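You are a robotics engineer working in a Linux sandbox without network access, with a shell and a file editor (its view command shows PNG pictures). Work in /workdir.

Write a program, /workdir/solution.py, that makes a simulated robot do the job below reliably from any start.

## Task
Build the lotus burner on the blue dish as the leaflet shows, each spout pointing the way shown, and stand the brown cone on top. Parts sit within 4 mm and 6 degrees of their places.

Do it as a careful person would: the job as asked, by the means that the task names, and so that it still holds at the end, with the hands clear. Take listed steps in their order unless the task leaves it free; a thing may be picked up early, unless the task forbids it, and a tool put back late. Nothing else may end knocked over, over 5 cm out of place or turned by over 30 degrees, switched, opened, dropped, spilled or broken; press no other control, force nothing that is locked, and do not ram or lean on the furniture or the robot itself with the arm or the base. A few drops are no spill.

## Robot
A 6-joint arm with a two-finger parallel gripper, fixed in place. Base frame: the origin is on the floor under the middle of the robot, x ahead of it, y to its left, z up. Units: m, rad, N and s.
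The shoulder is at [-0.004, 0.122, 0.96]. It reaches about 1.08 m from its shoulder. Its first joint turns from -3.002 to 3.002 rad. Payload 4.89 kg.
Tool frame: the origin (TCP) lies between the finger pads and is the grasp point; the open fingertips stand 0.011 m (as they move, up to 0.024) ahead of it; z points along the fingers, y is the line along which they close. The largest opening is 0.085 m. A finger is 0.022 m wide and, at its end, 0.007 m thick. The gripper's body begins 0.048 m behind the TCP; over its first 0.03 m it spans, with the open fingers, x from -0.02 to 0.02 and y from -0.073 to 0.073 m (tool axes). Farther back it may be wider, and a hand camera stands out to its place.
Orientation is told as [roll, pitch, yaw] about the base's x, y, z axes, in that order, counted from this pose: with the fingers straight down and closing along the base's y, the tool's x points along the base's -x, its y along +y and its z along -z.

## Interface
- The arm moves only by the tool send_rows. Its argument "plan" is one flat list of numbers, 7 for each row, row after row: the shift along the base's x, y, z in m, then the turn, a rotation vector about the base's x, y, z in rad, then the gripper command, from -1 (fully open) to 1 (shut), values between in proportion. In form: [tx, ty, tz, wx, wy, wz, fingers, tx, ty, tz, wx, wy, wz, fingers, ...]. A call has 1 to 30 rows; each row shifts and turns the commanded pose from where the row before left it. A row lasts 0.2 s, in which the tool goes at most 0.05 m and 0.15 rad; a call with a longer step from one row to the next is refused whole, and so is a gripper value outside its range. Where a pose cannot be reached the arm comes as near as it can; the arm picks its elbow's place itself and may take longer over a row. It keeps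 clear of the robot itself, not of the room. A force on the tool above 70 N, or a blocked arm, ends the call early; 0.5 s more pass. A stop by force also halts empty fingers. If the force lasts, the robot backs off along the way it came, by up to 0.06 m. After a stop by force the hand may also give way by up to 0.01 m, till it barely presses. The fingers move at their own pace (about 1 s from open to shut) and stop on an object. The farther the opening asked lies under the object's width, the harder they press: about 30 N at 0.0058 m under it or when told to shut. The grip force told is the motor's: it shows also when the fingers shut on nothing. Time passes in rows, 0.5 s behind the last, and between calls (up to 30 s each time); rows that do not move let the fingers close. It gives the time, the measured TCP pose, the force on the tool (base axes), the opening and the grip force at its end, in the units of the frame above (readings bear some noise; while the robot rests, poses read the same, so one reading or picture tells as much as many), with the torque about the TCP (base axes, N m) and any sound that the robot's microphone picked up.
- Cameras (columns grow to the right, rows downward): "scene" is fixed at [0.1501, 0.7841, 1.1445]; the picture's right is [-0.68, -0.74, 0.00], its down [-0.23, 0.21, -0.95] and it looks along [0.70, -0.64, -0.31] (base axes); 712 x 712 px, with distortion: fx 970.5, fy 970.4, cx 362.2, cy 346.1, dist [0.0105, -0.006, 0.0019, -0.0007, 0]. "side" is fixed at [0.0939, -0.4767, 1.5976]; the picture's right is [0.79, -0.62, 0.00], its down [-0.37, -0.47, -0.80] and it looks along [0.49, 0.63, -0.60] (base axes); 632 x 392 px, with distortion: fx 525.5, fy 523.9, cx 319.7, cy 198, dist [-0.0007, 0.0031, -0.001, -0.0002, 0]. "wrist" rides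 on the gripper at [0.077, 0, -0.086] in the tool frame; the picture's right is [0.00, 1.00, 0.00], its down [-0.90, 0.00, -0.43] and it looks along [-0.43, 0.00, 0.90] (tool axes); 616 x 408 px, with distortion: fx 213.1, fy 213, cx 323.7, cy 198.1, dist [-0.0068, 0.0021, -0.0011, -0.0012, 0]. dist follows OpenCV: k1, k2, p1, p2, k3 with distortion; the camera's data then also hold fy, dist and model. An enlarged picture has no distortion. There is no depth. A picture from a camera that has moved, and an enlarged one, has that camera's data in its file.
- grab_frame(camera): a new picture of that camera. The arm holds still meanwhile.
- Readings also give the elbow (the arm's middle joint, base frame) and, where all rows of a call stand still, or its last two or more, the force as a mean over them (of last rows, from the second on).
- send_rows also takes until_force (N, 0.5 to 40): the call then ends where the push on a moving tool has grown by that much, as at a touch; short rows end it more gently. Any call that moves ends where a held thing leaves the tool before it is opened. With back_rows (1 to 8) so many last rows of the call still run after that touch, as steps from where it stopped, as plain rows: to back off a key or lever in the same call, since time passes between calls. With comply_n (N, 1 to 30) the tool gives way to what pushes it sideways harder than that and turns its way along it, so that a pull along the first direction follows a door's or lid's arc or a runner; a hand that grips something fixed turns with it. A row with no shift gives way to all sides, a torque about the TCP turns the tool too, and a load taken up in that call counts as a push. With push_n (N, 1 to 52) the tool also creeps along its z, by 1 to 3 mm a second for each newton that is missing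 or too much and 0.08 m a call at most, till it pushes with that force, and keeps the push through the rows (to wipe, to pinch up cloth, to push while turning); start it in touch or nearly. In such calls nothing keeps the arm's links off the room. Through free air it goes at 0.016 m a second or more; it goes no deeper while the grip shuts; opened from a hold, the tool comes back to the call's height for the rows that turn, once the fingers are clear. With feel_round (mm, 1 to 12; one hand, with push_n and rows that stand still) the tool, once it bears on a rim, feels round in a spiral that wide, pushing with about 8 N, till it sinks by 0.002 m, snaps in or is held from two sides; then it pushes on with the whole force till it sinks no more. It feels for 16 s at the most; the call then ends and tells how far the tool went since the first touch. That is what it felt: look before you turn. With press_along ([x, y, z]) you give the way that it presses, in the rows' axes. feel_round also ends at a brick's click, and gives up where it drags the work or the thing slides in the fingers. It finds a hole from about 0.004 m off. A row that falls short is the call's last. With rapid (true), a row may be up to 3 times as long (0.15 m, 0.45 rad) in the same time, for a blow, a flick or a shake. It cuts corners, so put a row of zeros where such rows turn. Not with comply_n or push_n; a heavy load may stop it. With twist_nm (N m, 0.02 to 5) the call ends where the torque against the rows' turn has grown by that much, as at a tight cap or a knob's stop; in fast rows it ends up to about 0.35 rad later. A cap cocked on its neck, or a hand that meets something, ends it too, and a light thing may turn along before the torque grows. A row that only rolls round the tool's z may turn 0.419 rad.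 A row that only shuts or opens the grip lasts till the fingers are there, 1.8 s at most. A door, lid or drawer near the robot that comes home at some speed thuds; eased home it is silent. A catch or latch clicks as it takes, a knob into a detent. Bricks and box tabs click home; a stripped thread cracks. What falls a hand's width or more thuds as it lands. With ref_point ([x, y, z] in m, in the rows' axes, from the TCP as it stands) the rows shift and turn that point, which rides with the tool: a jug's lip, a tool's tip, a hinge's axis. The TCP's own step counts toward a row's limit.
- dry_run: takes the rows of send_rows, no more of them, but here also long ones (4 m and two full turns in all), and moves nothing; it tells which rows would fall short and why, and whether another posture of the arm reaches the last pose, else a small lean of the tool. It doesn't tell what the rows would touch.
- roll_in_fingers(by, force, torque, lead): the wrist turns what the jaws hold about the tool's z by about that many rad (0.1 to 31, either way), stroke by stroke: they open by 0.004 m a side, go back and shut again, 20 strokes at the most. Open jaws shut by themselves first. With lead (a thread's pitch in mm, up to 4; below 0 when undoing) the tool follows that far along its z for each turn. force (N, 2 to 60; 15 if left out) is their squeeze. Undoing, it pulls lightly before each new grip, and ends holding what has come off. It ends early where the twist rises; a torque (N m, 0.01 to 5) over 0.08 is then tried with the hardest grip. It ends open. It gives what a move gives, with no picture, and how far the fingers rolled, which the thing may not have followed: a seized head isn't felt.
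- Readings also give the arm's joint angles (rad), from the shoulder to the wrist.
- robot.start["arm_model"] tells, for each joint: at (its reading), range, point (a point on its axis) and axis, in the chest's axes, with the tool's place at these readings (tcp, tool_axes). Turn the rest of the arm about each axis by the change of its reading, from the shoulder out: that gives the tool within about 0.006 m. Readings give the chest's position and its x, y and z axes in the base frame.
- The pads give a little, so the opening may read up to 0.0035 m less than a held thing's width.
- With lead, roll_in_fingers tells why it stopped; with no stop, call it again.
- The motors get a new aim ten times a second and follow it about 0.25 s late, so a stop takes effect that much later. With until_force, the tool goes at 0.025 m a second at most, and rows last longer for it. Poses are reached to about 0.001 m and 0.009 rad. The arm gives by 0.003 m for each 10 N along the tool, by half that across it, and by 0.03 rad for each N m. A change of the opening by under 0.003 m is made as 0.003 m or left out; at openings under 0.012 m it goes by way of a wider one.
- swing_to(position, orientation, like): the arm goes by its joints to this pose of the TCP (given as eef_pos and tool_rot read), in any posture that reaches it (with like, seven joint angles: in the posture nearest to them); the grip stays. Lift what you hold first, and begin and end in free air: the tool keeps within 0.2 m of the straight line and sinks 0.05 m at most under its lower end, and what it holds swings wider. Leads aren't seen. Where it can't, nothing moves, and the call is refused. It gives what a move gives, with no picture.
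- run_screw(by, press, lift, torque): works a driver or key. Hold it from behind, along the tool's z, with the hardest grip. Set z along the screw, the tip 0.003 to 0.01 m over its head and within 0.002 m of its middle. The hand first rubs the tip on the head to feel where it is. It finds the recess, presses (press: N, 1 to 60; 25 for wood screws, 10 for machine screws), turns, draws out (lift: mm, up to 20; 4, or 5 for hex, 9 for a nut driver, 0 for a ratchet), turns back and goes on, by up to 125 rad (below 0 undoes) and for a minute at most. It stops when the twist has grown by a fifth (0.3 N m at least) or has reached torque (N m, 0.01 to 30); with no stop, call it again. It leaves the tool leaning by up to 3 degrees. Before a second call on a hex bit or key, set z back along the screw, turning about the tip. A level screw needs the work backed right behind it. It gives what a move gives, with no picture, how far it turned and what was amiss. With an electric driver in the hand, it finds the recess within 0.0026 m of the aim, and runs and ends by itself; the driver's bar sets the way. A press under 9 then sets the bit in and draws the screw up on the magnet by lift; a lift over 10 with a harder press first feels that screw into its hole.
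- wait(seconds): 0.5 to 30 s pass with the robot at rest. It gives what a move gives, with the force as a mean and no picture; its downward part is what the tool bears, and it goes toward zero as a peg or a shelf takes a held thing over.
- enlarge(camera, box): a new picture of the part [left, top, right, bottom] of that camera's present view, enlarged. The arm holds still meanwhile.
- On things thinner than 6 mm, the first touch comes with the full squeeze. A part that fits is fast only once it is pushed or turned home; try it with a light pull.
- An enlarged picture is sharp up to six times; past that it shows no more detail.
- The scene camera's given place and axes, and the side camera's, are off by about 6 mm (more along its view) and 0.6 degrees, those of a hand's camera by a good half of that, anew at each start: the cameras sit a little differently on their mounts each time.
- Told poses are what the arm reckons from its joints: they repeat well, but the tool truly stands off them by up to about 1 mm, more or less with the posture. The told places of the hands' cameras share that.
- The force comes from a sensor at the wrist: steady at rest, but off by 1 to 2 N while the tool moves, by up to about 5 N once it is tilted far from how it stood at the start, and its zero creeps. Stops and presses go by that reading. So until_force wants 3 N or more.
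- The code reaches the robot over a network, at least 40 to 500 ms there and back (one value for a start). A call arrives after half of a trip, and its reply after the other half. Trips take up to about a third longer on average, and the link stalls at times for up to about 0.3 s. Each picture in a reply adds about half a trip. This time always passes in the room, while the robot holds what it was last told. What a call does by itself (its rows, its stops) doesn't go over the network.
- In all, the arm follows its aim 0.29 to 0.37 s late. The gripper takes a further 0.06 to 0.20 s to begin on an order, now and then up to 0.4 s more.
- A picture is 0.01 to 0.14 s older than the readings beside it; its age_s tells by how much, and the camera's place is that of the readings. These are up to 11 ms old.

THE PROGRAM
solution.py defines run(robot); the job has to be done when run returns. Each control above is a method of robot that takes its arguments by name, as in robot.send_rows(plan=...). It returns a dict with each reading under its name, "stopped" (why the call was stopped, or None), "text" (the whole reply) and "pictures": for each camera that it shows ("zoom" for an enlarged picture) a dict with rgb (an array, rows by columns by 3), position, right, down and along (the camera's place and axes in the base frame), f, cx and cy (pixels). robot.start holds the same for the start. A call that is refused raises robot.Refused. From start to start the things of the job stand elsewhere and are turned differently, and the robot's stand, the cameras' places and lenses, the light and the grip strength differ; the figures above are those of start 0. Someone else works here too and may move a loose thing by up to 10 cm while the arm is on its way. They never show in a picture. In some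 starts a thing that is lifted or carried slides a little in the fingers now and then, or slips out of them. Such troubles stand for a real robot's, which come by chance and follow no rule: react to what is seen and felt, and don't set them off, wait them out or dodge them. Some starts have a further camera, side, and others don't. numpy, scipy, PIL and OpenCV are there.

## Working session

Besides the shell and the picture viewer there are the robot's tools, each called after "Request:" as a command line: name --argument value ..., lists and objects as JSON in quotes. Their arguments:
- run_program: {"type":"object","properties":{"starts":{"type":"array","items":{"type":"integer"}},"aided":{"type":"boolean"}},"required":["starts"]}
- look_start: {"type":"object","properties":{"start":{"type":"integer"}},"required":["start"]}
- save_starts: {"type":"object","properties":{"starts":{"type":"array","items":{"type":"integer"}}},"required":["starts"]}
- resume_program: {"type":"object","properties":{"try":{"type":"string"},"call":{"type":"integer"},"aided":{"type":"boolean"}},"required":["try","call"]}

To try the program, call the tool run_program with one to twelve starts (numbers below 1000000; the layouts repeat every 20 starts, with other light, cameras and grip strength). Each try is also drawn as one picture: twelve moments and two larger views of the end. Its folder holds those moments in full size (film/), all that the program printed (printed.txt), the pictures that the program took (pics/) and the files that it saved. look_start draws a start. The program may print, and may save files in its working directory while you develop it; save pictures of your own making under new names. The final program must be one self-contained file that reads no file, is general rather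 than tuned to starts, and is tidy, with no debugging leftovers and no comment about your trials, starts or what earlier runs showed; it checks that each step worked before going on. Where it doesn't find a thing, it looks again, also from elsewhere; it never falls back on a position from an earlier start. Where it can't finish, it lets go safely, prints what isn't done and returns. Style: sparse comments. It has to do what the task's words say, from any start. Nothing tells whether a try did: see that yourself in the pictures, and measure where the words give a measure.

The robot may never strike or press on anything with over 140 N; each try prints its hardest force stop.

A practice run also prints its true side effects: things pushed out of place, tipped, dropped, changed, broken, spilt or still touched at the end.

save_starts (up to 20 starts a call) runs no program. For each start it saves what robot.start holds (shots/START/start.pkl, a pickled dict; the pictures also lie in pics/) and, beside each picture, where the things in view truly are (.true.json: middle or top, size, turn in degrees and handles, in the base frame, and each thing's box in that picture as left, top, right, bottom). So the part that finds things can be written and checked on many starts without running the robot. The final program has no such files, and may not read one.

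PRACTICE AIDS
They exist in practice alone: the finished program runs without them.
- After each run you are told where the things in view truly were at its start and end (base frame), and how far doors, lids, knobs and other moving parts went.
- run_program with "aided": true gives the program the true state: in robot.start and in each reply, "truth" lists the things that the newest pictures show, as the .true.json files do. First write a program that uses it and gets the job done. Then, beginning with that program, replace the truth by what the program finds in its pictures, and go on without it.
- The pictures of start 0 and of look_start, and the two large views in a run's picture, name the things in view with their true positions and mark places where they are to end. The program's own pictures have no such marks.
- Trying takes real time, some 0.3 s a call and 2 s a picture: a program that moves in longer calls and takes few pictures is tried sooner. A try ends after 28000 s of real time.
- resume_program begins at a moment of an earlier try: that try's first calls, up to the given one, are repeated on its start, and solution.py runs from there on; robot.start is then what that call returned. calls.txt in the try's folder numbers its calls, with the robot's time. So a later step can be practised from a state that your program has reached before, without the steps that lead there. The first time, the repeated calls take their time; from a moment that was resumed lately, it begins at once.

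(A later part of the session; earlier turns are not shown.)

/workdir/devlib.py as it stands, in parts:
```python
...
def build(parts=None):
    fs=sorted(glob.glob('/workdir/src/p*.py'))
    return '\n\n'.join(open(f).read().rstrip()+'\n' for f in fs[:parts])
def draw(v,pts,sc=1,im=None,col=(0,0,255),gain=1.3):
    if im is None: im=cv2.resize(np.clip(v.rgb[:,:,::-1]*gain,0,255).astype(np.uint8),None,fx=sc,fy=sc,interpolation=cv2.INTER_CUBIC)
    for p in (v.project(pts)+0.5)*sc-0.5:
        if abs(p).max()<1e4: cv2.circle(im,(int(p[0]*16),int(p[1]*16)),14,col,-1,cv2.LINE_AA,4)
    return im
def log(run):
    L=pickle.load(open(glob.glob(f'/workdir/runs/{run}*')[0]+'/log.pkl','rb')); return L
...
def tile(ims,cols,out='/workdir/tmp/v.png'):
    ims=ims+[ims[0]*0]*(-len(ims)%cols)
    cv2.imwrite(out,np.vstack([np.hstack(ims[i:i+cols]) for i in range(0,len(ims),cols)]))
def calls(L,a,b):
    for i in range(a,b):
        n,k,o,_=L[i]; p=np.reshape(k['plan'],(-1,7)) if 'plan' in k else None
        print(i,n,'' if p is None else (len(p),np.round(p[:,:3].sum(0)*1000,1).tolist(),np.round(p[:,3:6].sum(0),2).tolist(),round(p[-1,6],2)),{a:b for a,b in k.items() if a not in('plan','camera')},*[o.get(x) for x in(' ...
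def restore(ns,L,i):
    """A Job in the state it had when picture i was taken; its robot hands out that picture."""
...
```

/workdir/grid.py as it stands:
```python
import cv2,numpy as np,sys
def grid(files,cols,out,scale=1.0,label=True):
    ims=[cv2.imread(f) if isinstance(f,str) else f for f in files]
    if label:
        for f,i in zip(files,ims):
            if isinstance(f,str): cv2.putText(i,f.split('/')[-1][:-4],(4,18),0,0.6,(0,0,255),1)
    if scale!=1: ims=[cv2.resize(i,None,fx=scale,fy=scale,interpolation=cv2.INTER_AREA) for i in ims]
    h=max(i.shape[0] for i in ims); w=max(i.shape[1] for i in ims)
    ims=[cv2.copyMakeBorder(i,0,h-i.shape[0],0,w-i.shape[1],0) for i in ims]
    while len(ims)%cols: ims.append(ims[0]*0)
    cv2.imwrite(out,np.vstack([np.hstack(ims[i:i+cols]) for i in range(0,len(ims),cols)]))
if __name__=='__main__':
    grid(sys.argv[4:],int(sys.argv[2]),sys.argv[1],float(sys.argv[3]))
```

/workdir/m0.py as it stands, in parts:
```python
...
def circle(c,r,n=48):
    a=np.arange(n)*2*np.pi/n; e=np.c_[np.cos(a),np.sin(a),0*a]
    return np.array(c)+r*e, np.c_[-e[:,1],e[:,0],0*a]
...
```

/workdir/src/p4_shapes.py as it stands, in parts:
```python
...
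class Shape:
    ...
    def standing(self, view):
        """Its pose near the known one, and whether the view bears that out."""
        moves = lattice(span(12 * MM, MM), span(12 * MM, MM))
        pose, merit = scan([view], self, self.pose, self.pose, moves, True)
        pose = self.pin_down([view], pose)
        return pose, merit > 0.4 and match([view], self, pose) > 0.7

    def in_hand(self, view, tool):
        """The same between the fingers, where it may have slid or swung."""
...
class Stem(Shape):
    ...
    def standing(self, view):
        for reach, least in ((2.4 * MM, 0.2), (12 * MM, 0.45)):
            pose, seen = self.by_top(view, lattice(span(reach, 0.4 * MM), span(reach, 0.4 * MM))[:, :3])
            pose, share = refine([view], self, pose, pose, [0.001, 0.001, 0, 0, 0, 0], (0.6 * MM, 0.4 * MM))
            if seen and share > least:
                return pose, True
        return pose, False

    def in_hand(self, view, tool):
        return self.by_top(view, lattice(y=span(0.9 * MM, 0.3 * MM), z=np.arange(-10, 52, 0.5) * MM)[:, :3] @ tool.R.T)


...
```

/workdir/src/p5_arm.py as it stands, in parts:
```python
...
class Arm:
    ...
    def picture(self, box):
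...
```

Request:
run_program --starts '[137,138,139,140,141,142,143,144,145,146,147,148]' --aided true

```text
start 137: the program ran to its end; ended at 395 s after 269 calls; force stops 0; side effects: none; picture: runs/017_start137/film.png
truly, at the start (base frame, m): short brass stem middle [0.567, 0.167, 0.763], turned 171.0 degrees; green leaf bowl middle [0.637, 0.048, 0.755], turned 5.0 degrees; medium brass stem middle [0.691, 0.356, 0.781], turned 88.0 degrees; yellow leaf bowl middle [0.611, -0.053, 0.755], turned 23.0 degrees; long brass stem middle [0.736, 0.355, 0.799], turned 88.0 degrees; pink leaf bowl middle [0.737, -0.03, 0.755], turned -12.0 degrees; brown smoke-fall cone middle [0.752, 0.308, 0.761], turned -28.0 degrees; blue pond dish middle [0.72, 0.19, 0.754], turned -92.0 degrees; sampler box lid flap middle [0.68, -0.181, 0.741], turned to 0.0 degrees (shut 90.0, open 0.0); sampler box left lid wing middle [0.575, -0.276, 0.741], turned to 0.0 degrees (shut 90.0, open 0.0); burner leaflet middle [0.922, 0.116, 0.873], turned -93.0 degrees; sampler box lid middle [0.676, -0.283, 0.741], turned to 0.0 degrees (shut 90.0, open 0.0)
truly, at the end (base frame, m): short brass stem middle [0.71, 0.187, 0.772], turned 169.0 degrees; green leaf bowl middle [0.705, 0.188, 0.796], turned 160.0 degrees; medium brass stem middle [0.748, 0.159, 0.79], turned 86.0 degrees; yellow leaf bowl middle [0.743, 0.163, 0.832], turned 144.0 degrees; long brass stem middle [0.754, 0.206, 0.808], turned 86.0 degrees; pink leaf bowl middle [0.753, 0.201, 0.868], turned -98.0 degrees; brown smoke-fall cone middle [0.754, 0.206, 0.892], turned -31.0 degrees; blue pond dish middle [0.72, 0.19, 0.754], turned -92.0 degrees; burner leaflet middle [0.922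, 0.116, 0.873], turned -93.0 degrees
truly, parts that move: sampler box lid flap turns from 90 (shut) to 0 (open) degrees: 0 at the start, 0 to 0 on the way, 0 at the end; sampler box left lid wing turns from 90 (shut) to 0 (open) degrees: 0 at the start, 0 to 0 on the way, 0 at the end; sampler box lid turns from 90 (shut) to 0 (open) degrees: 0 at the start, 0 to 0 on the way, 0 at the end; sampler box right lid wing turns from 90 (shut) to 0 (open) degrees: 0 at the start, 0 to 0 on the way, 0 at the end; sampler box back wall turns from 90 (shut) to 0 (open) degrees: -0 at the start, -0 to -0 on the way, -0 at the end; sampler box left back ear turns from 90 (shut) to 0 (open) degrees: 0 at the start, 0 to 0 on the way, 0 at the end; sampler box right back ear turns from 90 (shut) to 0 (open) degrees: 0 at the start, 0 to 0 on the way, 0 at the end
#203 hold pink bowl True [-0.57 -0.23  0.25] [-0.05 -0.28  2.88]
#269 The burner is built.
#269 TRUE sho 0.7, med 0.1, lon 0.6, gre 0.9/-0, yel 0.5/-0, pin 1.3/0, bro 0.6
#269 cpu 38 calls 270

start 138: the program ran to its end; ended at 489 s after 274 calls; force stops 0; side effects: none; picture: runs/017_start138/film.png
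truly, at the start (base frame, m): short brass stem middle [0.732, 0.295, 0.763], turned 1.0 degrees; green leaf bowl middle [0.708, -0.096, 0.755], turned 167.0 degrees; medium brass stem middle [0.749, 0.349, 0.781], turned 90.0 degrees; yellow leaf bowl middle [0.714, 0.021, 0.755], turned 93.0 degrees; long brass stem middle [0.794, 0.35, 0.799], turned 90.0 degrees; pink leaf bowl middle [0.649, 0.12, 0.755], turned 157.0 degrees; brown smoke-fall cone middle [0.655, 0.231, 0.761], turned 119.0 degrees; sampler box left lid wing middle [0.661, -0.287, 0.741], turned to 0.0 degrees (shut 90.0, open 0.0); sampler box lid flap middle [0.762, -0.188, 0.741], turned to 0.0 degrees (shut 90.0, open 0.0); sampler box lid middle [0.762, -0.29, 0.741], turned to 0.0 degrees (shut 90.0, open 0.0)
truly, at the end (base frame, m): short brass stem middle [0.774, 0.181, 0.772], turned -4.0 degrees; green leaf bowl middle [0.769, 0.182, 0.796], turned 163.0 degrees; medium brass stem middle [0.814, 0.155, 0.79], turned 93.0 degrees; yellow leaf bowl middle [0.809, 0.158, 0.832], turned 147.0 degrees; long brass stem middle [0.818, 0.202, 0.808], turned 96.0 degrees; pink leaf bowl middle [0.818, 0.196, 0.868], turned -96.0 degrees; brown smoke-fall cone middle [0.818, 0.201, 0.892], turned 113.0 degrees; blue pond dish middle [0.785, 0.185, 0.754], turned -90.0 degrees; burner leaflet middle [0.995, 0.186, 0.873], turned -90.0 degrees
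truly, parts that move: sampler box left lid wing turns from 90 (shut) to 0 (open) degrees: 0 at the start, 0 to 0 on the way, 0 at the end; sampler box lid flap turns from 90 (shut) to 0 (open) degrees: 0 at the start, 0 to 0 on the way, 0 at the end; sampler box lid turns from 90 (shut) to 0 (open) degrees: 0 at the start, 0 to 0 on the way, 0 at the end; sampler box right lid wing turns from 90 (shut) to 0 (open) degrees: 0 at the start, 0 to 0 on the way, 0 at the end; sampler box back wall turns from 90 (shut) to 0 (open) degrees: -0 at the start, -0 to -0 on the way, -0 at the end; sampler box left back ear turns from 90 (shut) to 0 (open) degrees: 0 at the start, 0 to 0 on the way, 0 at the end; sampler box right back ear turns from 90 (shut) to 0 (open) degrees: 0 at the start, 0 to 0 on the way, 0 at the end
#67 hold medium stem True [0.  0.3 3. ] [-0.  0.  0.]
#217 hold pink bowl True [-3.68  0.1   3.14] [ 0.14 -7.92  0.45]
#274 The burner is built.
#274 TRUE sho 1.0, med 0.0, lon 1.0, gre 0.9/1, yel 0.3/1, pin 0.4/0, bro 1.4
#274 cpu 38 calls 275

start 139: the program ran to its end; ended at 549 s after 297 calls; force stops 0; side effects: none; picture: runs/017_start139/film.png
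truly, at the start (base frame, m): short brass stem middle [0.659, 0.378, 0.763], turned 115.0 degrees; green leaf bowl middle [0.897, -0.028, 0.755], turned -105.0 degrees; medium brass stem middle [0.762, 0.437, 0.781], turned 89.0 degrees; yellow leaf bowl middle [0.615, 0.317, 0.755], turned -105.0 degrees; long brass stem middle [0.807, 0.437, 0.799], turned 89.0 degrees; pink leaf bowl middle [0.702, 0.082, 0.755], turned 45.0 degrees; brown smoke-fall cone middle [0.789, 0.393, 0.761], turned 56.0 degrees; sampler box left lid wing middle [0.664, -0.198, 0.741], turned to 0.0 degrees (shut 90.0, open 0.0); sampler box lid flap middle [0.766, -0.101, 0.741], turned to 0.0 degrees (shut 90.0, open 0.0); sampler box lid middle [0.765, -0.202, 0.741], turned to 0.0 degrees (shut 90.0, open 0.0); sampler box left back ear middle [0.653, -0.308, 0.741], turned to 0.0 degrees (shut 90.0, open 0.0); sampler box back wall middle [0.764, -0.308, 0.741], turned to -0.0 degrees (shut 90.0, open 0.0); sampler box right lid wing middle [0.866, -0.2, 0.741], turned to 0.0 degrees (shut 90.0, open 0.0); sampler box left side middle [0.652, -0.419, 0.741], turned to 0.0 degrees (shut 90.0, open 0.0)
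truly, at the end (base frame, m): short brass stem middle [0.785, 0.268, 0.772], turned 115.0 degrees; green leaf bowl middle [0.78, 0.27, 0.796], turned 162.0 degrees; medium brass stem middle [0.824, 0.241, 0.79], turned 89.0 degrees; yellow leaf bowl middle [0.819, 0.244, 0.832], turned 147.0 degrees; long brass stem middle [0.829, 0.288, 0.808], turned 89.0 degrees; pink leaf bowl middle [0.829, 0.283, 0.868], turned -96.0 degrees; brown smoke-fall cone middle [0.829, 0.288, 0.892], turned 66.0 degrees; blue pond dish middle [0.795, 0.272, 0.754], turned -91.0 degrees; burner leaflet middle [1.008, 0.263, 0.873], turned -90.0 degrees
truly, parts that move: sampler box left lid wing turns from 90 (shut) to 0 (open) degrees: 0 at the start, 0 to 0 on the way, 0 at the end; sampler box lid flap turns from 90 (shut) to 0 (open) degrees: 0 at the start, 0 to 0 on the way, 0 at the end; sampler box lid turns from 90 (shut) to 0 (open) degrees: 0 at the start, 0 to 0 on the way, 0 at the end; sampler box left back ear turns from 90 (shut) to 0 (open) degrees: 0 at the start, 0 to 0 on the way, 0 at the end; sampler box back wall turns from 90 (shut) to 0 (open) degrees: -0 at the start, -0 to -0 on the way, -0 at the end; sampler box right lid wing turns from 90 (shut) to 0 (open) degrees: 0 at the start, 0 to 0 on the way, 0 at the end; sampler box left side turns from 90 (shut) to 0 (open) degrees: 0 at the start, 0 to 0 on the way, 0 at the end; sampler box right back ear turns from 90 (shut) to 0 (open) degrees: 0 at the start, 0 to 0 on the way, 0 at the end
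#162 the yellow bowl is not where it was
#188 found yellow bowl 0 true 0 q 0.94 [ 0.  -0.2 -0.5
#297 The burner is built.
#297 TRUE sho 0.2, med 0.7, lon 0.5, gre 0.8/1, yel 1.0/2, pin 0.7/1, bro 0.5
#297 cpu 48 calls 298

start 140: the program ran to its end; ended at 390 s after 280 calls; force stops 0; side effects: none; picture: runs/017_start140/film.png
truly, at the start (base frame, m): short brass stem middle [0.741, 0.377, 0.763], turned -13.0 degrees; green leaf bowl middle [0.603, 0.093, 0.755], turned 48.0 degrees; medium brass stem middle [0.688, 0.421, 0.781], turned 91.0 degrees; yellow leaf bowl middle [0.776, 0.047, 0.755], turned 23.0 degrees; long brass stem middle [0.733, 0.422, 0.799], turned 91.0 degrees; pink leaf bowl middle [0.581, 0.299, 0.755], turned 59.0 degrees; brown smoke-fall cone middle [0.808, 0.447, 0.761], turned 93.0 degrees; sampler box left lid wing middle [0.608, -0.217, 0.741], turned to 0.0 degrees (shut 90.0, open 0.0); sampler box lid flap middle [0.708, -0.117, 0.741], turned to 0.0 degrees (shut 90.0, open 0.0); sampler box left back ear middle [0.601, -0.327, 0.741], turned to 0.0 degrees (shut 90.0, open 0.0); sampler box lid middle [0.709, -0.218, 0.741], turned to 0.0 degrees (shut 90.0, open 0.0)
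truly, at the end (base frame, m): short brass stem middle [0.716, 0.252, 0.772], turned -12.0 degrees; green leaf bowl middle [0.711, 0.254, 0.796], turned 163.0 degrees; medium brass stem middle [0.755, 0.228, 0.79], turned 92.0 degrees; yellow leaf bowl middle [0.75, 0.231, 0.832], turned 148.0 degrees; long brass stem middle [0.76, 0.274, 0.808], turned 94.0 degrees; pink leaf bowl middle [0.759, 0.269, 0.868], turned -96.0 degrees; brown smoke-fall cone middle [0.76, 0.274, 0.892], turned 88.0 degrees; blue pond dish middle [0.726, 0.257, 0.754], turned -89.0 degrees; burner leaflet middle [0.936, 0.261, 0.873], turned -89.0 degrees
truly, parts that move: sampler box left lid wing turns from 90 (shut) to 0 (open) degrees: 0 at the start, 0 to 0 on the way, 0 at the end; sampler box lid flap turns from 90 (shut) to 0 (open) degrees: 0 at the start, 0 to 0 on the way, 0 at the end; sampler box left back ear turns from 90 (shut) to 0 (open) degrees: 0 at the start, 0 to 0 on the way, 0 at the end; sampler box lid turns from 90 (shut) to 0 (open) degrees: 0 at the start, 0 to 0 on the way, 0 at the end; sampler box right lid wing turns from 90 (shut) to 0 (open) degrees: 0 at the start, 0 to 0 on the way, 0 at the end; sampler box back wall turns from 90 (shut) to 0 (open) degrees: -0 at the start, -0 to -0 on the way, -0 at the end; sampler box right back ear turns from 90 (shut) to 0 (open) degrees: 0 at the start, 0 to 0 on the way, 0 at the end
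#280 The burner is built.
#280 TRUE sho 0.8, med 0.7, lon 0.7, gre 0.9/0, yel 0.5/1, pin 0.4/-1, bro 0.7
#280 cpu 38 calls 281

start 141: the program ran to its end; ended at 403 s after 284 calls; force stops 0; side effects: none; picture: runs/017_start141/film.png
truly, at the start (base frame, m): short brass stem middle [0.556, 0.368, 0.763], turned -69.0 degrees; green leaf bowl middle [0.551, 0.267, 0.755], turned 62.0 degrees; medium brass stem middle [0.644, 0.463, 0.781], turned 95.0 degrees; yellow leaf bowl middle [0.572, 0.05, 0.755], turned -30.0 degrees; long brass stem middle [0.688, 0.466, 0.799], turned 95.0 degrees; pink leaf bowl middle [0.735, 0.13, 0.755], turned 89.0 degrees; brown smoke-fall cone middle [0.629, 0.42, 0.761], turned -28.0 degrees; blue pond dish middle [0.692, 0.301, 0.754], turned -85.0 degrees
truly, at the end (base frame, m): short brass stem middle [0.682, 0.296, 0.772], turned -70.0 degrees; green leaf bowl middle [0.676, 0.297, 0.796], turned 167.0 degrees; medium brass stem middle [0.722, 0.273, 0.79], turned 96.0 degrees; yellow leaf bowl middle [0.718, 0.276, 0.832], turned 151.0 degrees; long brass stem middle [0.724, 0.321, 0.808], turned 94.0 degrees; pink leaf bowl middle [0.724, 0.315, 0.868], turned -91.0 degrees; brown smoke-fall cone middle [0.724, 0.32, 0.892], turned -18.0 degrees; blue pond dish middle [0.691, 0.301, 0.754], turned -85.0 degrees; burner leaflet middle [0.906, 0.28, 0.873], turned -84.0 degrees
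truly, parts that move: sampler box lid flap turns from 90 (shut) to 0 (open) degrees: 0 at the start, 0 to 0 on the way, 0 at the end; sampler box left lid wing turns from 90 (shut) to 0 (open) degrees: 0 at the start, 0 to 0 on the way, 0 at the end; sampler box lid turns from 90 (shut) to 0 (open) degrees: 0 at the start, 0 to 0 on the way, 0 at the end; sampler box right lid wing turns from 90 (shut) to 0 (open) degrees: 0 at the start, 0 to 0 on the way, 0 at the end; sampler box back wall turns from 90 (shut) to 0 (open) degrees: -0 at the start, -0 to -0 on the way, -0 at the end; sampler box left back ear turns from 90 (shut) to 0 (open) degrees: 0 at the start, 0 to 0 on the way, 0 at the end; sampler box right back ear turns from 90 (shut) to 0 (open) degrees: 0 at the start, 0 to 0 on the way, 0 at the end
#284 The burner is built.
#284 TRUE sho 0.6, med 0.8, lon 0.6, gre 0.7/0, yel 0.9/-0, pin 0.7/0, bro 1.1
#284 cpu 37 calls 285

start 142: the program ran to its end; ended at 426 s after 253 calls; force stops 0; side effects: none; picture: runs/017_start142/film.png
truly, at the start (base frame, m): short brass stem middle [0.785, 0.338, 0.763], turned -92.0 degrees; green leaf bowl middle [0.655, 0.176, 0.755], turned -115.0 degrees; medium brass stem middle [0.759, 0.394, 0.781], turned 90.0 degrees; yellow leaf bowl middle [0.73, 0.07, 0.755], turned 70.0 degrees; long brass stem middle [0.804, 0.394, 0.799], turned 90.0 degrees; pink leaf bowl middle [0.655, 0.301, 0.755], turned -142.0 degrees; brown smoke-fall cone middle [0.747, 0.346, 0.761], turned 32.0 degrees
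truly, at the end (base frame, m): short brass stem middle [0.785, 0.225, 0.772], turned -108.0 degrees; green leaf bowl middle [0.78, 0.227, 0.796], turned 163.0 degrees; medium brass stem middle [0.824, 0.2, 0.79], turned 91.0 degrees; yellow leaf bowl middle [0.819, 0.202, 0.832], turned 146.0 degrees; long brass stem middle [0.829, 0.247, 0.808], turned 91.0 degrees; pink leaf bowl middle [0.829, 0.241, 0.868], turned -95.0 degrees; brown smoke-fall cone middle [0.829, 0.247, 0.892], turned 37.0 degrees; blue pond dish middle [0.795, 0.229, 0.754], turned -90.0 degrees; burner leaflet middle [1.006, 0.231, 0.873], turned -90.0 degrees
truly, parts that move: sampler box lid flap turns from 90 (shut) to 0 (open) degrees: 0 at the start, 0 to 0 on the way, 0 at the end; sampler box lid turns from 90 (shut) to 0 (open) degrees: 0 at the start, 0 to 0 on the way, 0 at the end; sampler box left lid wing turns from 90 (shut) to 0 (open) degrees: 0 at the start, 0 to 0 on the way, 0 at the end; sampler box right lid wing turns from 90 (shut) to 0 (open) degrees: 0 at the start, 0 to 0 on the way, 0 at the end; sampler box back wall turns from 90 (shut) to 0 (open) degrees: -0 at the start, -0 to -0 on the way, -0 at the end; sampler box left back ear turns from 90 (shut) to 0 (open) degrees: 0 at the start, 0 to 0 on the way, 0 at the end; sampler box right back ear turns from 90 (shut) to 0 (open) degrees: 0 at the start, 0 to 0 on the way, 0 at the end
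#253 The burner is built.
#253 TRUE sho 0.0, med 1.0, lon 1.0, gre 0.7/1, yel 0.3/-0, pin 1.2/1, bro 1.0
#253 cpu 37 calls 254

start 143: the program ran to its end; ended at 433 s after 260 calls; force stops 0; side effects: none; picture: runs/017_start143/film.png
truly, at the start (base frame, m): short brass stem middle [0.711, 0.283, 0.763], turned 96.0 degrees; green leaf bowl middle [0.569, 0.011, 0.755], turned -38.0 degrees; medium brass stem middle [0.658, 0.336, 0.781], turned 93.0 degrees; yellow leaf bowl middle [0.653, -0.077, 0.755], turned -175.0 degrees; long brass stem middle [0.703, 0.338, 0.799], turned 93.0 degrees; pink leaf bowl middle [0.758, -0.087, 0.755], turned 180.0 degrees; brown smoke-fall cone middle [0.555, 0.242, 0.761], turned 61.0 degrees
truly, at the end (base frame, m): short brass stem middle [0.691, 0.168, 0.772], turned 94.0 degrees; green leaf bowl middle [0.686, 0.17, 0.796], turned 165.0 degrees; medium brass stem middle [0.731, 0.144, 0.79], turned 90.0 degrees; yellow leaf bowl middle [0.727, 0.147, 0.832], turned 149.0 degrees; long brass stem middle [0.734, 0.191, 0.808], turned 90.0 degrees; pink leaf bowl middle [0.734, 0.186, 0.868], turned -93.0 degrees; brown smoke-fall cone middle [0.735, 0.192, 0.892], turned 63.0 degrees; blue pond dish middle [0.701, 0.173, 0.754], turned -87.0 degrees; burner leaflet middle [0.902, 0.188, 0.873], turned -88.0 degrees
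truly, parts that move: sampler box lid flap turns from 90 (shut) to 0 (open) degrees: 0 at the start, 0 to 0 on the way, 0 at the end; sampler box left lid wing turns from 90 (shut) to 0 (open) degrees: 0 at the start, 0 to 0 on the way, 0 at the end; sampler box lid turns from 90 (shut) to 0 (open) degrees: 0 at the start, 0 to 0 on the way, 0 at the end; sampler box right lid wing turns from 90 (shut) to 0 (open) degrees: 0 at the start, 0 to 0 on the way, 0 at the end; sampler box back wall turns from 90 (shut) to 0 (open) degrees: -0 at the start, -0 to -0 on the way, -0 at the end; sampler box left back ear turns from 90 (shut) to 0 (open) degrees: 0 at the start, 0 to 0 on the way, 0 at the end; sampler box right back ear turns from 90 (shut) to 0 (open) degrees: 0 at the start, 0 to 0 on the way, 0 at the end
#260 The burner is built.
#260 TRUE sho 0.5, med 0.8, lon 0.8, gre 0.6/-0, yel 0.9/-0, pin 0.4/0, bro 1.0
#260 cpu 37 calls 261

start 144: the program ran to its end; ended at 387 s after 290 calls; force stops 0; side effects: none; picture: runs/017_start144/film.png
truly, at the start (base frame, m): short brass stem middle [0.481, 0.236, 0.763], turned -135.0 degrees; green leaf bowl middle [0.632, 0.039, 0.755], turned -89.0 degrees; medium brass stem middle [0.617, 0.392, 0.781], turned 92.0 degrees; yellow leaf bowl middle [0.767, -0.051, 0.755], turned -119.0 degrees; long brass stem middle [0.662, 0.394, 0.799], turned 92.0 degrees; pink leaf bowl middle [0.546, 0.076, 0.755], turned 62.0 degrees; brown smoke-fall cone middle [0.622, 0.427, 0.761], turned 25.0 degrees; sampler box lid flap middle [0.651, -0.145, 0.741], turned to 0.0 degrees (shut 90.0, open 0.0); sampler box lid middle [0.655, -0.246, 0.741], turned to 0.0 degrees (shut 90.0, open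 0.0); sampler box left lid wing middle [0.554, -0.247, 0.741], turned to 0.0 degrees (shut 90.0, open 0.0); sampler box right lid wing middle [0.756, -0.239, 0.741], turned to 0.0 degrees (shut 90.0, open 0.0); blue pond dish middle [0.659, 0.229, 0.754], turned -88.0 degrees; burner leaflet middle [0.87, 0.238, 0.873], turned -88.0 degrees
truly, at the end (base frame, m): short brass stem middle [0.649, 0.224, 0.772], turned -138.0 degrees; green leaf bowl middle [0.644, 0.226, 0.796], turned 165.0 degrees; medium brass stem middle [0.69, 0.2, 0.79], turned 95.0 degrees; yellow leaf bowl middle [0.685, 0.203, 0.832], turned 149.0 degrees; long brass stem middle [0.692, 0.247, 0.808], turned 90.0 degrees; pink leaf bowl middle [0.692, 0.242, 0.868], turned -94.0 degrees; brown smoke-fall cone middle [0.692, 0.248, 0.892], turned 23.0 degrees; blue pond dish middle [0.659, 0.229, 0.754], turned -88.0 degrees; burner leaflet middle [0.87, 0.238, 0.873], turned -88.0 degrees
truly, parts that move: sampler box lid flap turns from 90 (shut) to 0 (open) degrees: 0 at the start, 0 to 0 on the way, 0 at the end; sampler box lid turns from 90 (shut) to 0 (open) degrees: 0 at the start, 0 to 0 on the way, 0 at the end; sampler box left lid wing turns from 90 (shut) to 0 (open) degrees: 0 at the start, 0 to 0 on the way, 0 at the end; sampler box right lid wing turns from 90 (shut) to 0 (open) degrees: 0 at the start, 0 to 0 on the way, 0 at the end; sampler box back wall turns from 90 (shut) to 0 (open) degrees: -0 at the start, -0 to -0 on the way, -0 at the end; sampler box left back ear turns from 90 (shut) to 0 (open) degrees: 0 at the start, 0 to 0 on the way, 0 at the end; sampler box right back ear turns from 90 (shut) to 0 (open) degrees: 0 at the start, 0 to 0 on the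 way, 0 at the end
#154 hold green bowl True [-3.83 -0.18  6.57] [ 0.17 -7.41  0.13]
#290 The burner is built.
#290 TRUE sho 0.7, med 1.0, lon 0.4, gre 0.7/1, yel 1.1/1, pin 0.8/0, bro 0.9
#290 cpu 38 calls 291

start 145: the program ran to its end; ended at 484 s after 308 calls; force stops 0; side effects: none; picture: runs/017_start145/film.png
truly, at the start (base frame, m): short brass stem middle [0.847, 0.255, 0.763], turned 7.0 degrees; green leaf bowl middle [0.671, 0.005, 0.755], turned 113.0 degrees; medium brass stem middle [0.789, 0.307, 0.781], turned 88.0 degrees; yellow leaf bowl middle [0.775, 0.002, 0.755], turned -77.0 degrees; long brass stem middle [0.834, 0.305, 0.799], turned 88.0 degrees; pink leaf bowl middle [0.792, -0.138, 0.755], turned 159.0 degrees; brown smoke-fall cone middle [0.697, 0.099, 0.761], turned -57.0 degrees
truly, at the end (base frame, m): short brass stem middle [0.808, 0.137, 0.772], turned -9.0 degrees; green leaf bowl middle [0.803, 0.139, 0.796], turned 161.0 degrees; medium brass stem middle [0.846, 0.11, 0.79], turned 86.0 degrees; yellow leaf bowl middle [0.842, 0.113, 0.832], turned 145.0 degrees; long brass stem middle [0.853, 0.156, 0.808], turned 86.0 degrees; pink leaf bowl middle [0.852, 0.151, 0.868], turned -97.0 degrees; brown smoke-fall cone middle [0.853, 0.156, 0.892], turned -59.0 degrees; blue pond dish middle [0.818, 0.141, 0.754], turned -92.0 degrees; burner leaflet middle [1.029, 0.134, 0.873], turned -92.0 degrees
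truly, parts that move: sampler box lid flap turns from 90 (shut) to 0 (open) degrees: 0 at the start, 0 to 0 on the way, 0 at the end; sampler box lid turns from 90 (shut) to 0 (open) degrees: 0 at the start, 0 to 0 on the way, 0 at the end; sampler box left lid wing turns from 90 (shut) to 0 (open) degrees: 0 at the start, 0 to 0 on the way, 0 at the end; sampler box right lid wing turns from 90 (shut) to 0 (open) degrees: 0 at the start, 0 to 0 on the way, 0 at the end; sampler box back wall turns from 90 (shut) to 0 (open) degrees: -0 at the start, -0 to -0 on the way, -0 at the end; sampler box left back ear turns from 90 (shut) to 0 (open) degrees: 0 at the start, 0 to 0 on the way, 0 at the end; sampler box right back ear turns from 90 (shut) to 0 (open) degrees: 0 at the start, 0 to 0 on the way, 0 at the end
#62 the short stem did not go in
#65 hold short stem True [ 0.  -0.3 47. ] [ 0. -0.  0.]
#74 parked short stem 0 true 0
#90 hold short stem True [ 0. -0. 10.] [-0. -0. -0.]
#95 hold short stem True [ 0.  -0.6 -9.5] [0. 0. 0.]
#308 The burner is built.
#308 TRUE sho 0.4, med 0.1, lon 0.9, gre 0.9/1, yel 1.1/1, pin 0.3/1, bro 0.9
#308 cpu 40 calls 309

start 146: the program ran to its end; ended at 366 s after 265 calls; force stops 0; side effects: none; picture: runs/017_start146/film.png
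truly, at the start (base frame, m): short brass stem middle [0.88, 0.15, 0.763], turned 64.0 degrees; green leaf bowl middle [0.825, -0.252, 0.755], turned 168.0 degrees; medium brass stem middle [0.766, 0.178, 0.781], turned 84.0 degrees; yellow leaf bowl middle [0.72, -0.15, 0.755], turned 163.0 degrees; long brass stem middle [0.811, 0.174, 0.799], turned 84.0 degrees; pink leaf bowl middle [0.608, -0.173, 0.755], turned 108.0 degrees; brown smoke-fall cone middle [0.788, 0.125, 0.761], turned 92.0 degrees; blue pond dish middle [0.784, 0.011, 0.754], turned -96.0 degrees
truly, at the end (base frame, m): short brass stem middle [0.774, 0.008, 0.772], turned 83.0 degrees; green leaf bowl middle [0.769, 0.01, 0.796], turned 157.0 degrees; medium brass stem middle [0.81, -0.022, 0.79], turned 84.0 degrees; yellow leaf bowl middle [0.806, -0.018, 0.832], turned 141.0 degrees; long brass stem middle [0.82, 0.024, 0.808], turned 84.0 degrees; pink leaf bowl middle [0.819, 0.019, 0.868], turned -102.0 degrees; brown smoke-fall cone middle [0.82, 0.024, 0.892], turned 91.0 degrees; blue pond dish middle [0.784, 0.011, 0.754], turned -96.0 degrees; burner leaflet middle [0.994, -0.01, 0.873], turned -96.0 degrees
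truly, parts that move: sampler box lid flap turns from 90 (shut) to 0 (open) degrees: 0 at the start, 0 to 0 on the way, 0 at the end; sampler box lid turns from 90 (shut) to 0 (open) degrees: 0 at the start, 0 to 0 on the way, 0 at the end; sampler box left lid wing turns from 90 (shut) to 0 (open) degrees: 0 at the start, 0 to 0 on the way, 0 at the end; sampler box right lid wing turns from 90 (shut) to 0 (open) degrees: 0 at the start, 0 to 0 on the way, 0 at the end; sampler box back wall turns from 90 (shut) to 0 (open) degrees: -0 at the start, -0 to -0 on the way, -0 at the end; sampler box left back ear turns from 90 (shut) to 0 (open) degrees: 0 at the start, 0 to 0 on the way, 0 at the end; sampler box right back ear turns from 90 (shut) to 0 (open) degrees: 0 at the start, 0 to 0 on the way, 0 at the end
#135 hold green bowl True [-2.51  0.17 10.5 ] [ 0.19 -4.13  0.81]
#265 The burner is built.
#265 TRUE sho 0.4, med 0.3, lon 0.5, gre 1.0/1, yel 0.9/1, pin 0.8/0, bro 0.5
#265 cpu 38 calls 266

start 147: the program ran to its end; ended at 567 s after 308 calls; force stops 0; side effects: none; picture: runs/017_start147/film.png
truly, at the start (base frame, m): short brass stem middle [0.609, 0.326, 0.763], turned 40.0 degrees; green leaf bowl middle [0.712, 0.098, 0.755], turned 110.0 degrees; medium brass stem middle [0.745, 0.445, 0.781], turned 95.0 degrees; yellow leaf bowl middle [0.813, 0.092, 0.755], turned -155.0 degrees; long brass stem middle [0.79, 0.449, 0.799], turned 95.0 degrees; pink leaf bowl middle [0.647, 0.222, 0.755], turned -58.0 degrees; brown smoke-fall cone middle [0.612, 0.462, 0.761], turned -15.0 degrees; sampler box left lid wing middle [0.713, -0.197, 0.741], turned to 0.0 degrees (shut 90.0, open 0.0); sampler box lid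 flap middle [0.805, -0.09, 0.741], turned to 0.0 degrees (shut 90.0, open 0.0); sampler box left back ear middle [0.713, -0.307, 0.741], turned to 0.0 degrees (shut 90.0, open 0.0); sampler box lid middle [0.814, -0.191, 0.741], turned to 0.0 degrees (shut 90.0, open 0.0)
truly, at the end (base frame, m): short brass stem middle [0.786, 0.279, 0.772], turned 41.0 degrees; green leaf bowl middle [0.78, 0.28, 0.796], turned 168.0 degrees; medium brass stem middle [0.827, 0.257, 0.79], turned 96.0 degrees; yellow leaf bowl middle [0.822, 0.26, 0.832], turned 152.0 degrees; long brass stem middle [0.827, 0.304, 0.808], turned 96.0 degrees; pink leaf bowl middle [0.828, 0.298, 0.868], turned -90.0 degrees; brown smoke-fall cone middle [0.827, 0.305, 0.892], turned -13.0 degrees; blue pond dish middle [0.795, 0.284, 0.754], turned -85.0 degrees; burner leaflet middle [1.005, 0.303, 0.873], turned -85.0 degrees
truly, parts that move: sampler box left lid wing turns from 90 (shut) to 0 (open) degrees: 0 at the start, 0 to 0 on the way, 0 at the end; sampler box lid flap turns from 90 (shut) to 0 (open) degrees: 0 at the start, 0 to 0 on the way, 0 at the end; sampler box left back ear turns from 90 (shut) to 0 (open) degrees: 0 at the start, 0 to 0 on the way, 0 at the end; sampler box lid turns from 90 (shut) to 0 (open) degrees: 0 at the start, 0 to 0 on the way, 0 at the end; sampler box right lid wing turns from 90 (shut) to 0 (open) degrees: 0 at the start, 0 to 0 on the way, 0 at the end; sampler box back wall turns from 90 (shut) to 0 (open) degrees: -0 at the start, -0 to -0 on the way, -0 at the end; sampler box right back ear turns from 90 (shut) to 0 (open) degrees: 0 at the start, 0 to 0 on the way, 0 at the end
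#248 hold brown cone True [ 1.66 -0.43 -3.34] [ 0.23 -0.31  0.  ]
#248 the brown cone needs another grip
#261 parked brown cone 0 true 0
#308 The burner is built.
#308 TRUE sho 0.6, med 0.6, lon 0.4, gre 0.7/1, yel 0.9/1, pin 0.7/1, bro 1.2
#308 cpu 41 calls 309

start 148: the program ran to its end; ended at 526 s after 312 calls; force stops 0; side effects: none; picture: runs/017_start148/film.png
truly, at the start (base frame, m): short brass stem middle [0.834, 0.343, 0.763], turned 81.0 degrees; green leaf bowl middle [0.647, 0.01, 0.755], turned -80.0 degrees; medium brass stem middle [0.757, 0.332, 0.781], turned 85.0 degrees; yellow leaf bowl middle [0.628, -0.079, 0.755], turned 163.0 degrees; long brass stem middle [0.802, 0.328, 0.799], turned 85.0 degrees; pink leaf bowl middle [0.755, 0.017, 0.755], turned 11.0 degrees; brown smoke-fall cone middle [0.842, 0.279, 0.761], turned -171.0 degrees
truly, at the end (base frame, m): short brass stem middle [0.768, 0.161, 0.772], turned 82.0 degrees; green leaf bowl middle [0.763, 0.163, 0.796], turned 157.0 degrees; medium brass stem middle [0.804, 0.132, 0.79], turned 86.0 degrees; yellow leaf bowl middle [0.8, 0.135, 0.832], turned 142.0 degrees; long brass stem middle [0.813, 0.178, 0.808], turned 85.0 degrees; pink leaf bowl middle [0.812, 0.173, 0.868], turned -101.0 degrees; brown smoke-fall cone middle [0.812, 0.179, 0.892], turned -165.0 degrees; blue pond dish middle [0.778, 0.164, 0.754], turned -95.0 degrees; burner leaflet middle [0.985, 0.106, 0.873], turned -96.0 degrees
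truly, parts that move: sampler box lid flap turns from 90 (shut) to 0 (open) degrees: 0 at the start, 0 to 0 on the way, 0 at the end; sampler box lid turns from 90 (shut) to 0 (open) degrees: 0 at the start, 0 to 0 on the way, 0 at the end; sampler box left lid wing turns from 90 (shut) to 0 (open) degrees: 0 at the start, 0 to 0 on the way, 0 at the end; sampler box right lid wing turns from 90 (shut) to 0 (open) degrees: 0 at the start, 0 to 0 on the way, 0 at the end; sampler box back wall turns from 90 (shut) to 0 (open) degrees: -0 at the start, -0 to -0 on the way, -0 at the end; sampler box right back ear turns from 90 (shut) to 0 (open) degrees: 0 at the start, 0 to 0 on the way, 0 at the end; sampler box left back ear turns from 90 (shut) to 0 (open) degrees: 0 at the start, 0 to 0 on the way, 0 at the end
#26 the short stem is not where it was
#48 found short stem 0 true 0 q 0.39 [-0.5 -0.1 -0.1
#54 the short stem is not where it was
#76 found short stem 0 true 0 q 0.38 [-0.4 -0.3 -0.1
#221 hold yellow bowl True [-1.49 -0.13  3.65] [-0.02 -4.59  0.  ]
#312 The burner is built.
#312 TRUE sho 0.3, med 0.5, lon 0.4, gre 0.9/0, yel 0.5/1, pin 0.9/0, bro 1.7
#312 cpu 53 calls 313
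```

```bash
cd /workdir; sed -n 3,45p runs/017_start145/detail.txt | grep -v ' grasp ' | cut -c1-150; echo; grep -v ' grasp \|search' runs/017_start148/detail.txt | sed -n 3,22p | cut -c1-150; grep -A3 -B4 'another grip' runs/017_start147/detail.txt | cut -c1-150; ls -la runs/017*/log.pkl | cut -c25-
```

```text
#25   sight short stem True 0.96 0.88 [-0.35  0.37] 0.0 vs truth [ 0.   0.  -0.5] 
#32   sight short stem True 0.96 0.78 [ 0.07 -0.49] 0.0 vs truth [ 0.1 -0.5 -0.5] 
#37   hold True 0.96 0.78 foot [ 0.   0.9 -0.5] rot [-0. -0.  0.] w 0.012 vs truth [-0.9 -0.1  0.6] 
#39   dish True 0.98 [-0.22 -0.02  0.01]
#40   hold True 0.92 0.98 foot [ 0.  -0.3 -0.5] rot [0. 0. 0.] w 0.012 vs truth [0.  0.1 0.2] 
#42   hold True 0.92 0.98 foot [-0.  -0.   0.5] rot [-0.  0.  0.] w 0.012 vs truth [-0.8  0.2  0.3] 
#45   hold True 0.92 0.98 foot [0. 0. 1.] rot [ 0. -0.  0.] w 0.012 vs truth [ 0.2  0.1 -1.1] 
#51   feel False [-0.26 -0.22 16.5 ] F [0.1, 0.4, 0.4]
#53   hold True 0.92 0.98 foot [-0.  0. -1.] rot [-0.  0. -0.] w 0.012 vs truth [-0.8 -0.3  0.2] 
#56   feel False [-0.26  0.07 17.6 ] F [-0.2, -0.1, 0.9]
#58   hold True 0.92 0.98 foot [0.  0.6 0.5] rot [0. 0. 0.] w 0.012 vs truth [-0.8  0.4 -0.9] 
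#61   feel False [-0.62 -0.02 17.1 ] F [0.6, 0.1, 0.1]
#62 !! the short stem did not go in
#65 !! hold short stem True [ 0.  -0.3 47. ] [ 0. -0.  0.]
#65   hold True 0.92 0.98 foot [ 0.  -0.3 47. ] rot [ 0. -0.  0.] w 0.012 vs truth [ -0.5   0.4 -47.4] 
#74   sight short stem True 0.92 0.86 [ 0.38 -0.28] 0.0 vs truth [-0.1 -0.1 -0.5] 
#74 !! parked short stem 0 true 0
#79   sight short stem True 0.92 0.86 [-0.09 -0.07] 0.0 vs truth [-0.2 -0.1 -0.5] 
#85   sight short stem True 0.97 0.87 [-0.09 -0.2 ] 0.0 vs truth [-0.3 -0.3 -0.5] 
#90 !! hold short stem True [ 0. -0. 10.] [-0. -0. -0.]
#90   hold True 0.97 0.87 foot [ 0. -0. 10.] rot [-0. -0. -0.] w 0.0115 vs truth [  0.8  -0.5 -10.4] 
#92   dish True 0.99 [ 0.13 -0.21 -0.02]
#93   hold True 0.92 0.99 foot [ 0.   0.3 -0.5] rot [ 0. -0.  0.] w 0.0115 vs truth [-0.1 -0.8 -9.7] 
#95 !! hold short stem True [ 0.  -0.6 -9.5] [0. 0. 0.]
#95   hold True 0.92 0.99 foot [ 0.  -0.6 -9.5] rot [0. 0. 0.] w 0.0115 vs truth [ 0.8 -0.2 -0.8] 
#98   hold True 0.92 0.99 foot [ 0.   0.9 -0. ] rot [-0. -0.  0.] w 0.0115 vs truth [-0.1 -0.5 -0.7] 
#101   feel False [-0.43 -0.14 -0.2 ] F [0.5, 0.3, 0.6]
#105   sight short stem True 0.92 0.8 [0.61 0.04] 0.0 vs truth [-0.2 -0.1 -0.5] 
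#105 PLACED short stem [ 0.09  0.19  0.    0.    0.   90.06] t 155.9

#26   sight short stem False 0.94 0.38 [10.59  7.95] 0.0 vs truth [-0.3 -0.1 -0.1] 
#26 !! the short stem is not where it was
#40   sight short stem False 0.94 0.0 [7.2 7.6] 0.0 vs truth [ -66.5 -182.1    8.9] 
#42   sight short stem False 0.94 0.0 [-12.   11.6] 0.0 vs truth [ -66.5 -182.1    8.9] 
#44   sight short stem False 0.94 0.21 [ -1.98 -12.15] 0.0 vs truth [ -66.5 -182.1    8.9] 
#48 !! found short stem 0 true 0 q 0.39 [-0.5 -0.1 -0.1
#48 survey [('sho', [834.0, 343.0]), ('med', [757.0, 332.0]), ('lon', [802.0, 328.0]), ('gre', [646.0, 16.0]), ('yel', [633.0, -80.0]), ('pin', [749.0
#54   sight short stem False 0.94 0.43 [10.94  7.62] 0.0 vs truth [-0.5 -0.1 -0.1] 
#54 !! the short stem is not where it was
#68   sight short stem False 0.94 0.0 [8.4 6. ] 0.0 vs truth [ -66.6 -182.     8.9] 
#70   sight short stem False 0.94 0.0 [-10.   10.8] 0.0 vs truth [ -66.6 -182.     8.9] 
#72   sight short stem False 0.94 0.26 [ -1.91 -12.09] 0.0 vs truth [ -66.6 -182.     8.9] 
#76 !! found short stem 0 true 0 q 0.38 [-0.4 -0.3 -0.1
#76 survey [('sho', [834.0, 343.0]), ('med', [757.0, 332.0]), ('lon', [802.0, 328.0]), ('gre', [646.0, 16.0]), ('yel', [633.0, -80.0]), ('pin', [749.0
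#82   sight short stem True 0.94 0.5 [0.24 0.89] 0.0 vs truth [-0.2  0.6 -0.1] 
#86   sight short stem True 0.94 0.9 [ 0.92 -0.21] 0.0 vs truth [ 0.7  0.4 -0.1] 
#91   hold True 0.94 0.9 foot [ 0.  -0.3  0.5] rot [ 0.  0. -0.] w 0.012 vs truth [-0.4  0.4 -0.6] 
#93   dish True 0.97 [-0.26  0.16  0.04]
#94   hold True 0.93 0.97 foot [ 0.   0.9 -1. ] rot [-0. -0. -0.] w 0.012 vs truth [-0.2 -0.4  0.7] 
#96   hold True 0.93 0.97 foot [0.  0.6 0. ] rot [ 0. -0. -0.] w 0.012 vs truth [ 0.6 -0.3  0.5] 
#246   dish True 0.99 [ 0.02 -0.15  0.01]
#247   sight pink bowl True 0.96 0.95 [ 0.37 -0.16] -0.6 vs truth [-0.4  0.1  0.2] -0.7
#248 !! hold brown cone True [ 1.66 -0.43 -3.34] [ 0.23 -0.31  0.  ]
#248   hold True 0.96 0.61 foot [ 1.66 -0.43 -3.34] rot [ 0.23 -0.31  0.  ] w 0.0184 vs truth [-0.1  1.1  2.6] 
#248 !! the brown cone needs another grip
#251   hold True 0.96 0.71 foot [-0.9   0.03  1.79] rot [ 0.28 -0.49 -0.  ] w 0.0184 vs truth [-0.6  0.3  1.2] 
#257   feel False [ -31.59 -174.29 -129.4 ] F [-0.4, 0.0, 0.1]
#261   sight brown cone True 0.99 0.72 [ 0.76 -0.84] 0.0 vs truth [ 0.8 -0.1  0.2] 
 32818507 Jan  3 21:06 runs/017_start137/log.pkl
 32058430 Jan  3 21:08 runs/017_start138/log.pkl
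 38430207 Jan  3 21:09 runs/017_start139/log.pkl
 28606308 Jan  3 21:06 runs/017_start140/log.pkl
 32889332 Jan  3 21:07 runs/017_start141/log.pkl
 26716461 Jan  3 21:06 runs/017_start142/log.pkl
 24815297 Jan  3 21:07 runs/017_start143/log.pkl
 26072946 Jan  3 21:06 runs/017_start144/log.pkl
 33384177 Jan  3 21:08 runs/017_start145/log.pkl
 25659874 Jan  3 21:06 runs/017_start146/log.pkl
 30456898 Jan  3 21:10 runs/017_start147/log.pkl
 35587395 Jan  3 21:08 runs/017_start148/log.pkl
```

```bash
cd /workdir && cat > t24.py <<'E'
from devlib import *
exec(build())
ims=[]
for run,idx in (('017_start145',(45,53,65,90)),('017_start148',(26,82))):
    L=log(run)
    for i in idx:
        j=restore(globals(),L,i); v=j.arm.picture([0]*4); part=j.parts[0]
        im=draw(v,part.pose(part.marks[:,:3]),1,gain=1)
        if i in(45,53): im=draw(v,j.dish.pose(circle(0.00825,0.029,24,j.dish.SOCKETS[0])[:,:3]),1,im)
        pose=(part.in_hand(v,j.arm.pose) if part.held else part.standing(v))[0]
        im=draw(v,pose(part.marks[:,:3]),1,im,(0,255,0))
        im=cv2.resize(im,None,fx=0.9,fy=0.9); cv2.putText(im,str(i),(4,18),0,0.6,(0,0,255),2); ims.append(im)
tile(ims,3)
calls(log('017_start145'),43,63)
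E
python3 t24.py | cut -c1-190
```

```text
43 send_rows (1, [0.5, -0.2, 0.0], [0.0, -0.0, -0.0], np.float64(1.0)) {} 69.3 [0.8094, 0.1365, 0.8557] [0.3, 0.6, 0.1] 0.012 37.1 None
44 send_rows (11, [-0.0, 0.4, -32.7], [0.0, 0.0, -0.0], np.float64(1.0)) {'until_force': 4} 72.4 [0.8097, 0.1368, 0.8234] [0.0, -0.1, 0.7] 0.012 36.7 None
45 enlarge  {'box': [303, 191, 363, 286]} None
46 send_rows (1, [-0.5, -0.1, -1.4], [0.0, -0.0, -0.0], np.float64(1.0)) {} 73.9 [0.8095, 0.1364, 0.8224] [0.4, 0.5, 0.2] 0.012 36.5 None
47 send_rows (1, [-0.4, 0.1, -0.2], [0.0, 0.0, -0.0], np.float64(1.0)) {} 74.9 [0.8085, 0.1374, 0.8215] [0.6, 0.4, 0.2] 0.012 37.5 None
48 send_rows (1, [0.2, -0.5, 0.3], [-0.0, -0.0, 0.0], np.float64(1.0)) {} 76.0 [0.8089, 0.136, 0.8222] [0.4, 0.8, -0.3] 0.012 37.0 None
49 send_rows (1, [-0.1, 0.4, -0.1], [0.0, 0.0, -0.0], np.float64(1.0)) {} 77.1 [0.8088, 0.1362, 0.8219] [0.4, 0.9, 0.1] 0.012 36.8 None
50 send_rows (16, [0.0, 0.0, -30.0], [0.0, 0.0, 0.0], np.float64(1.0)) {'until_force': 5} 79.2 [0.8083, 0.1364, 0.814] [-0.4, 0.2, -0.3] 0.012 36.8 stopped in row 7: the force on the tool ch
51 wait  {'seconds': 0.5} 80.4 [0.8085, 0.1364, 0.8145] [0.1, 0.4, 0.4] 0.012 37.0 None
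52 send_rows (3, [0.0, 0.0, 11.5], [0.0, 0.0, 0.0], np.float64(1.0)) {} 81.9 [0.8084, 0.1363, 0.8257] [0.1, 0.1, -0.4] 0.012 36.2 None
53 enlarge  {'box': [303, 191, 363, 284]} None
54 send_rows (1, [0.8, 0.4, -4.7], [-0.0, 0.01, -0.0], np.float64(1.0)) {} 83.3 [0.8097, 0.1369, 0.8207] [0.0, 0.4, 0.3] 0.012 36.9 None
55 send_rows (16, [0.0, 0.0, -30.0], [0.0, 0.0, 0.0], np.float64(1.0)) {'until_force': 5} 85.3 [0.8089, 0.1368, 0.8143] [-0.4, -0.2, 1.0] 0.012 36.7 stopped in row 6: the force on the tool c
56 wait  {'seconds': 0.5} 86.5 [0.8091, 0.1369, 0.8146] [-0.2, -0.1, 0.9] 0.012 37.1 None
57 send_rows (3, [0.0, 0.0, 10.4], [0.0, 0.0, 0.0], np.float64(1.0)) {} 88.0 [0.8092, 0.1369, 0.8251] [0.1, -0.2, -0.1] 0.012 36.0 None
58 enlarge  {'box': [303, 191, 363, 286]} None
59 send_rows (1, [0.6, -0.4, -3.6], [0.0, -0.0, -0.0], np.float64(1.0)) {} 89.4 [0.8097, 0.1366, 0.8212] [0.0, -0.3, 0.4] 0.012 36.5 None
60 send_rows (16, [0.0, 0.0, -30.0], [0.0, 0.0, 0.0], np.float64(1.0)) {'until_force': 5} 91.5 [0.8092, 0.1366, 0.8145] [0.4, 0.5, 0.2] 0.012 36.7 stopped in row 7: the force on the tool cha
61 wait  {'seconds': 0.5} 92.7 [0.8093, 0.1366, 0.8146] [0.6, 0.1, 0.1] 0.012 36.9 None
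62 send_rows (3, [0.0, 0.0, 10.9], [0.0, 0.0, 0.0], np.float64(1.0)) {} 94.2 [0.8102, 0.1362, 0.8254] [1.0, -0.1, -0.2] 0.012 37.3 None
```

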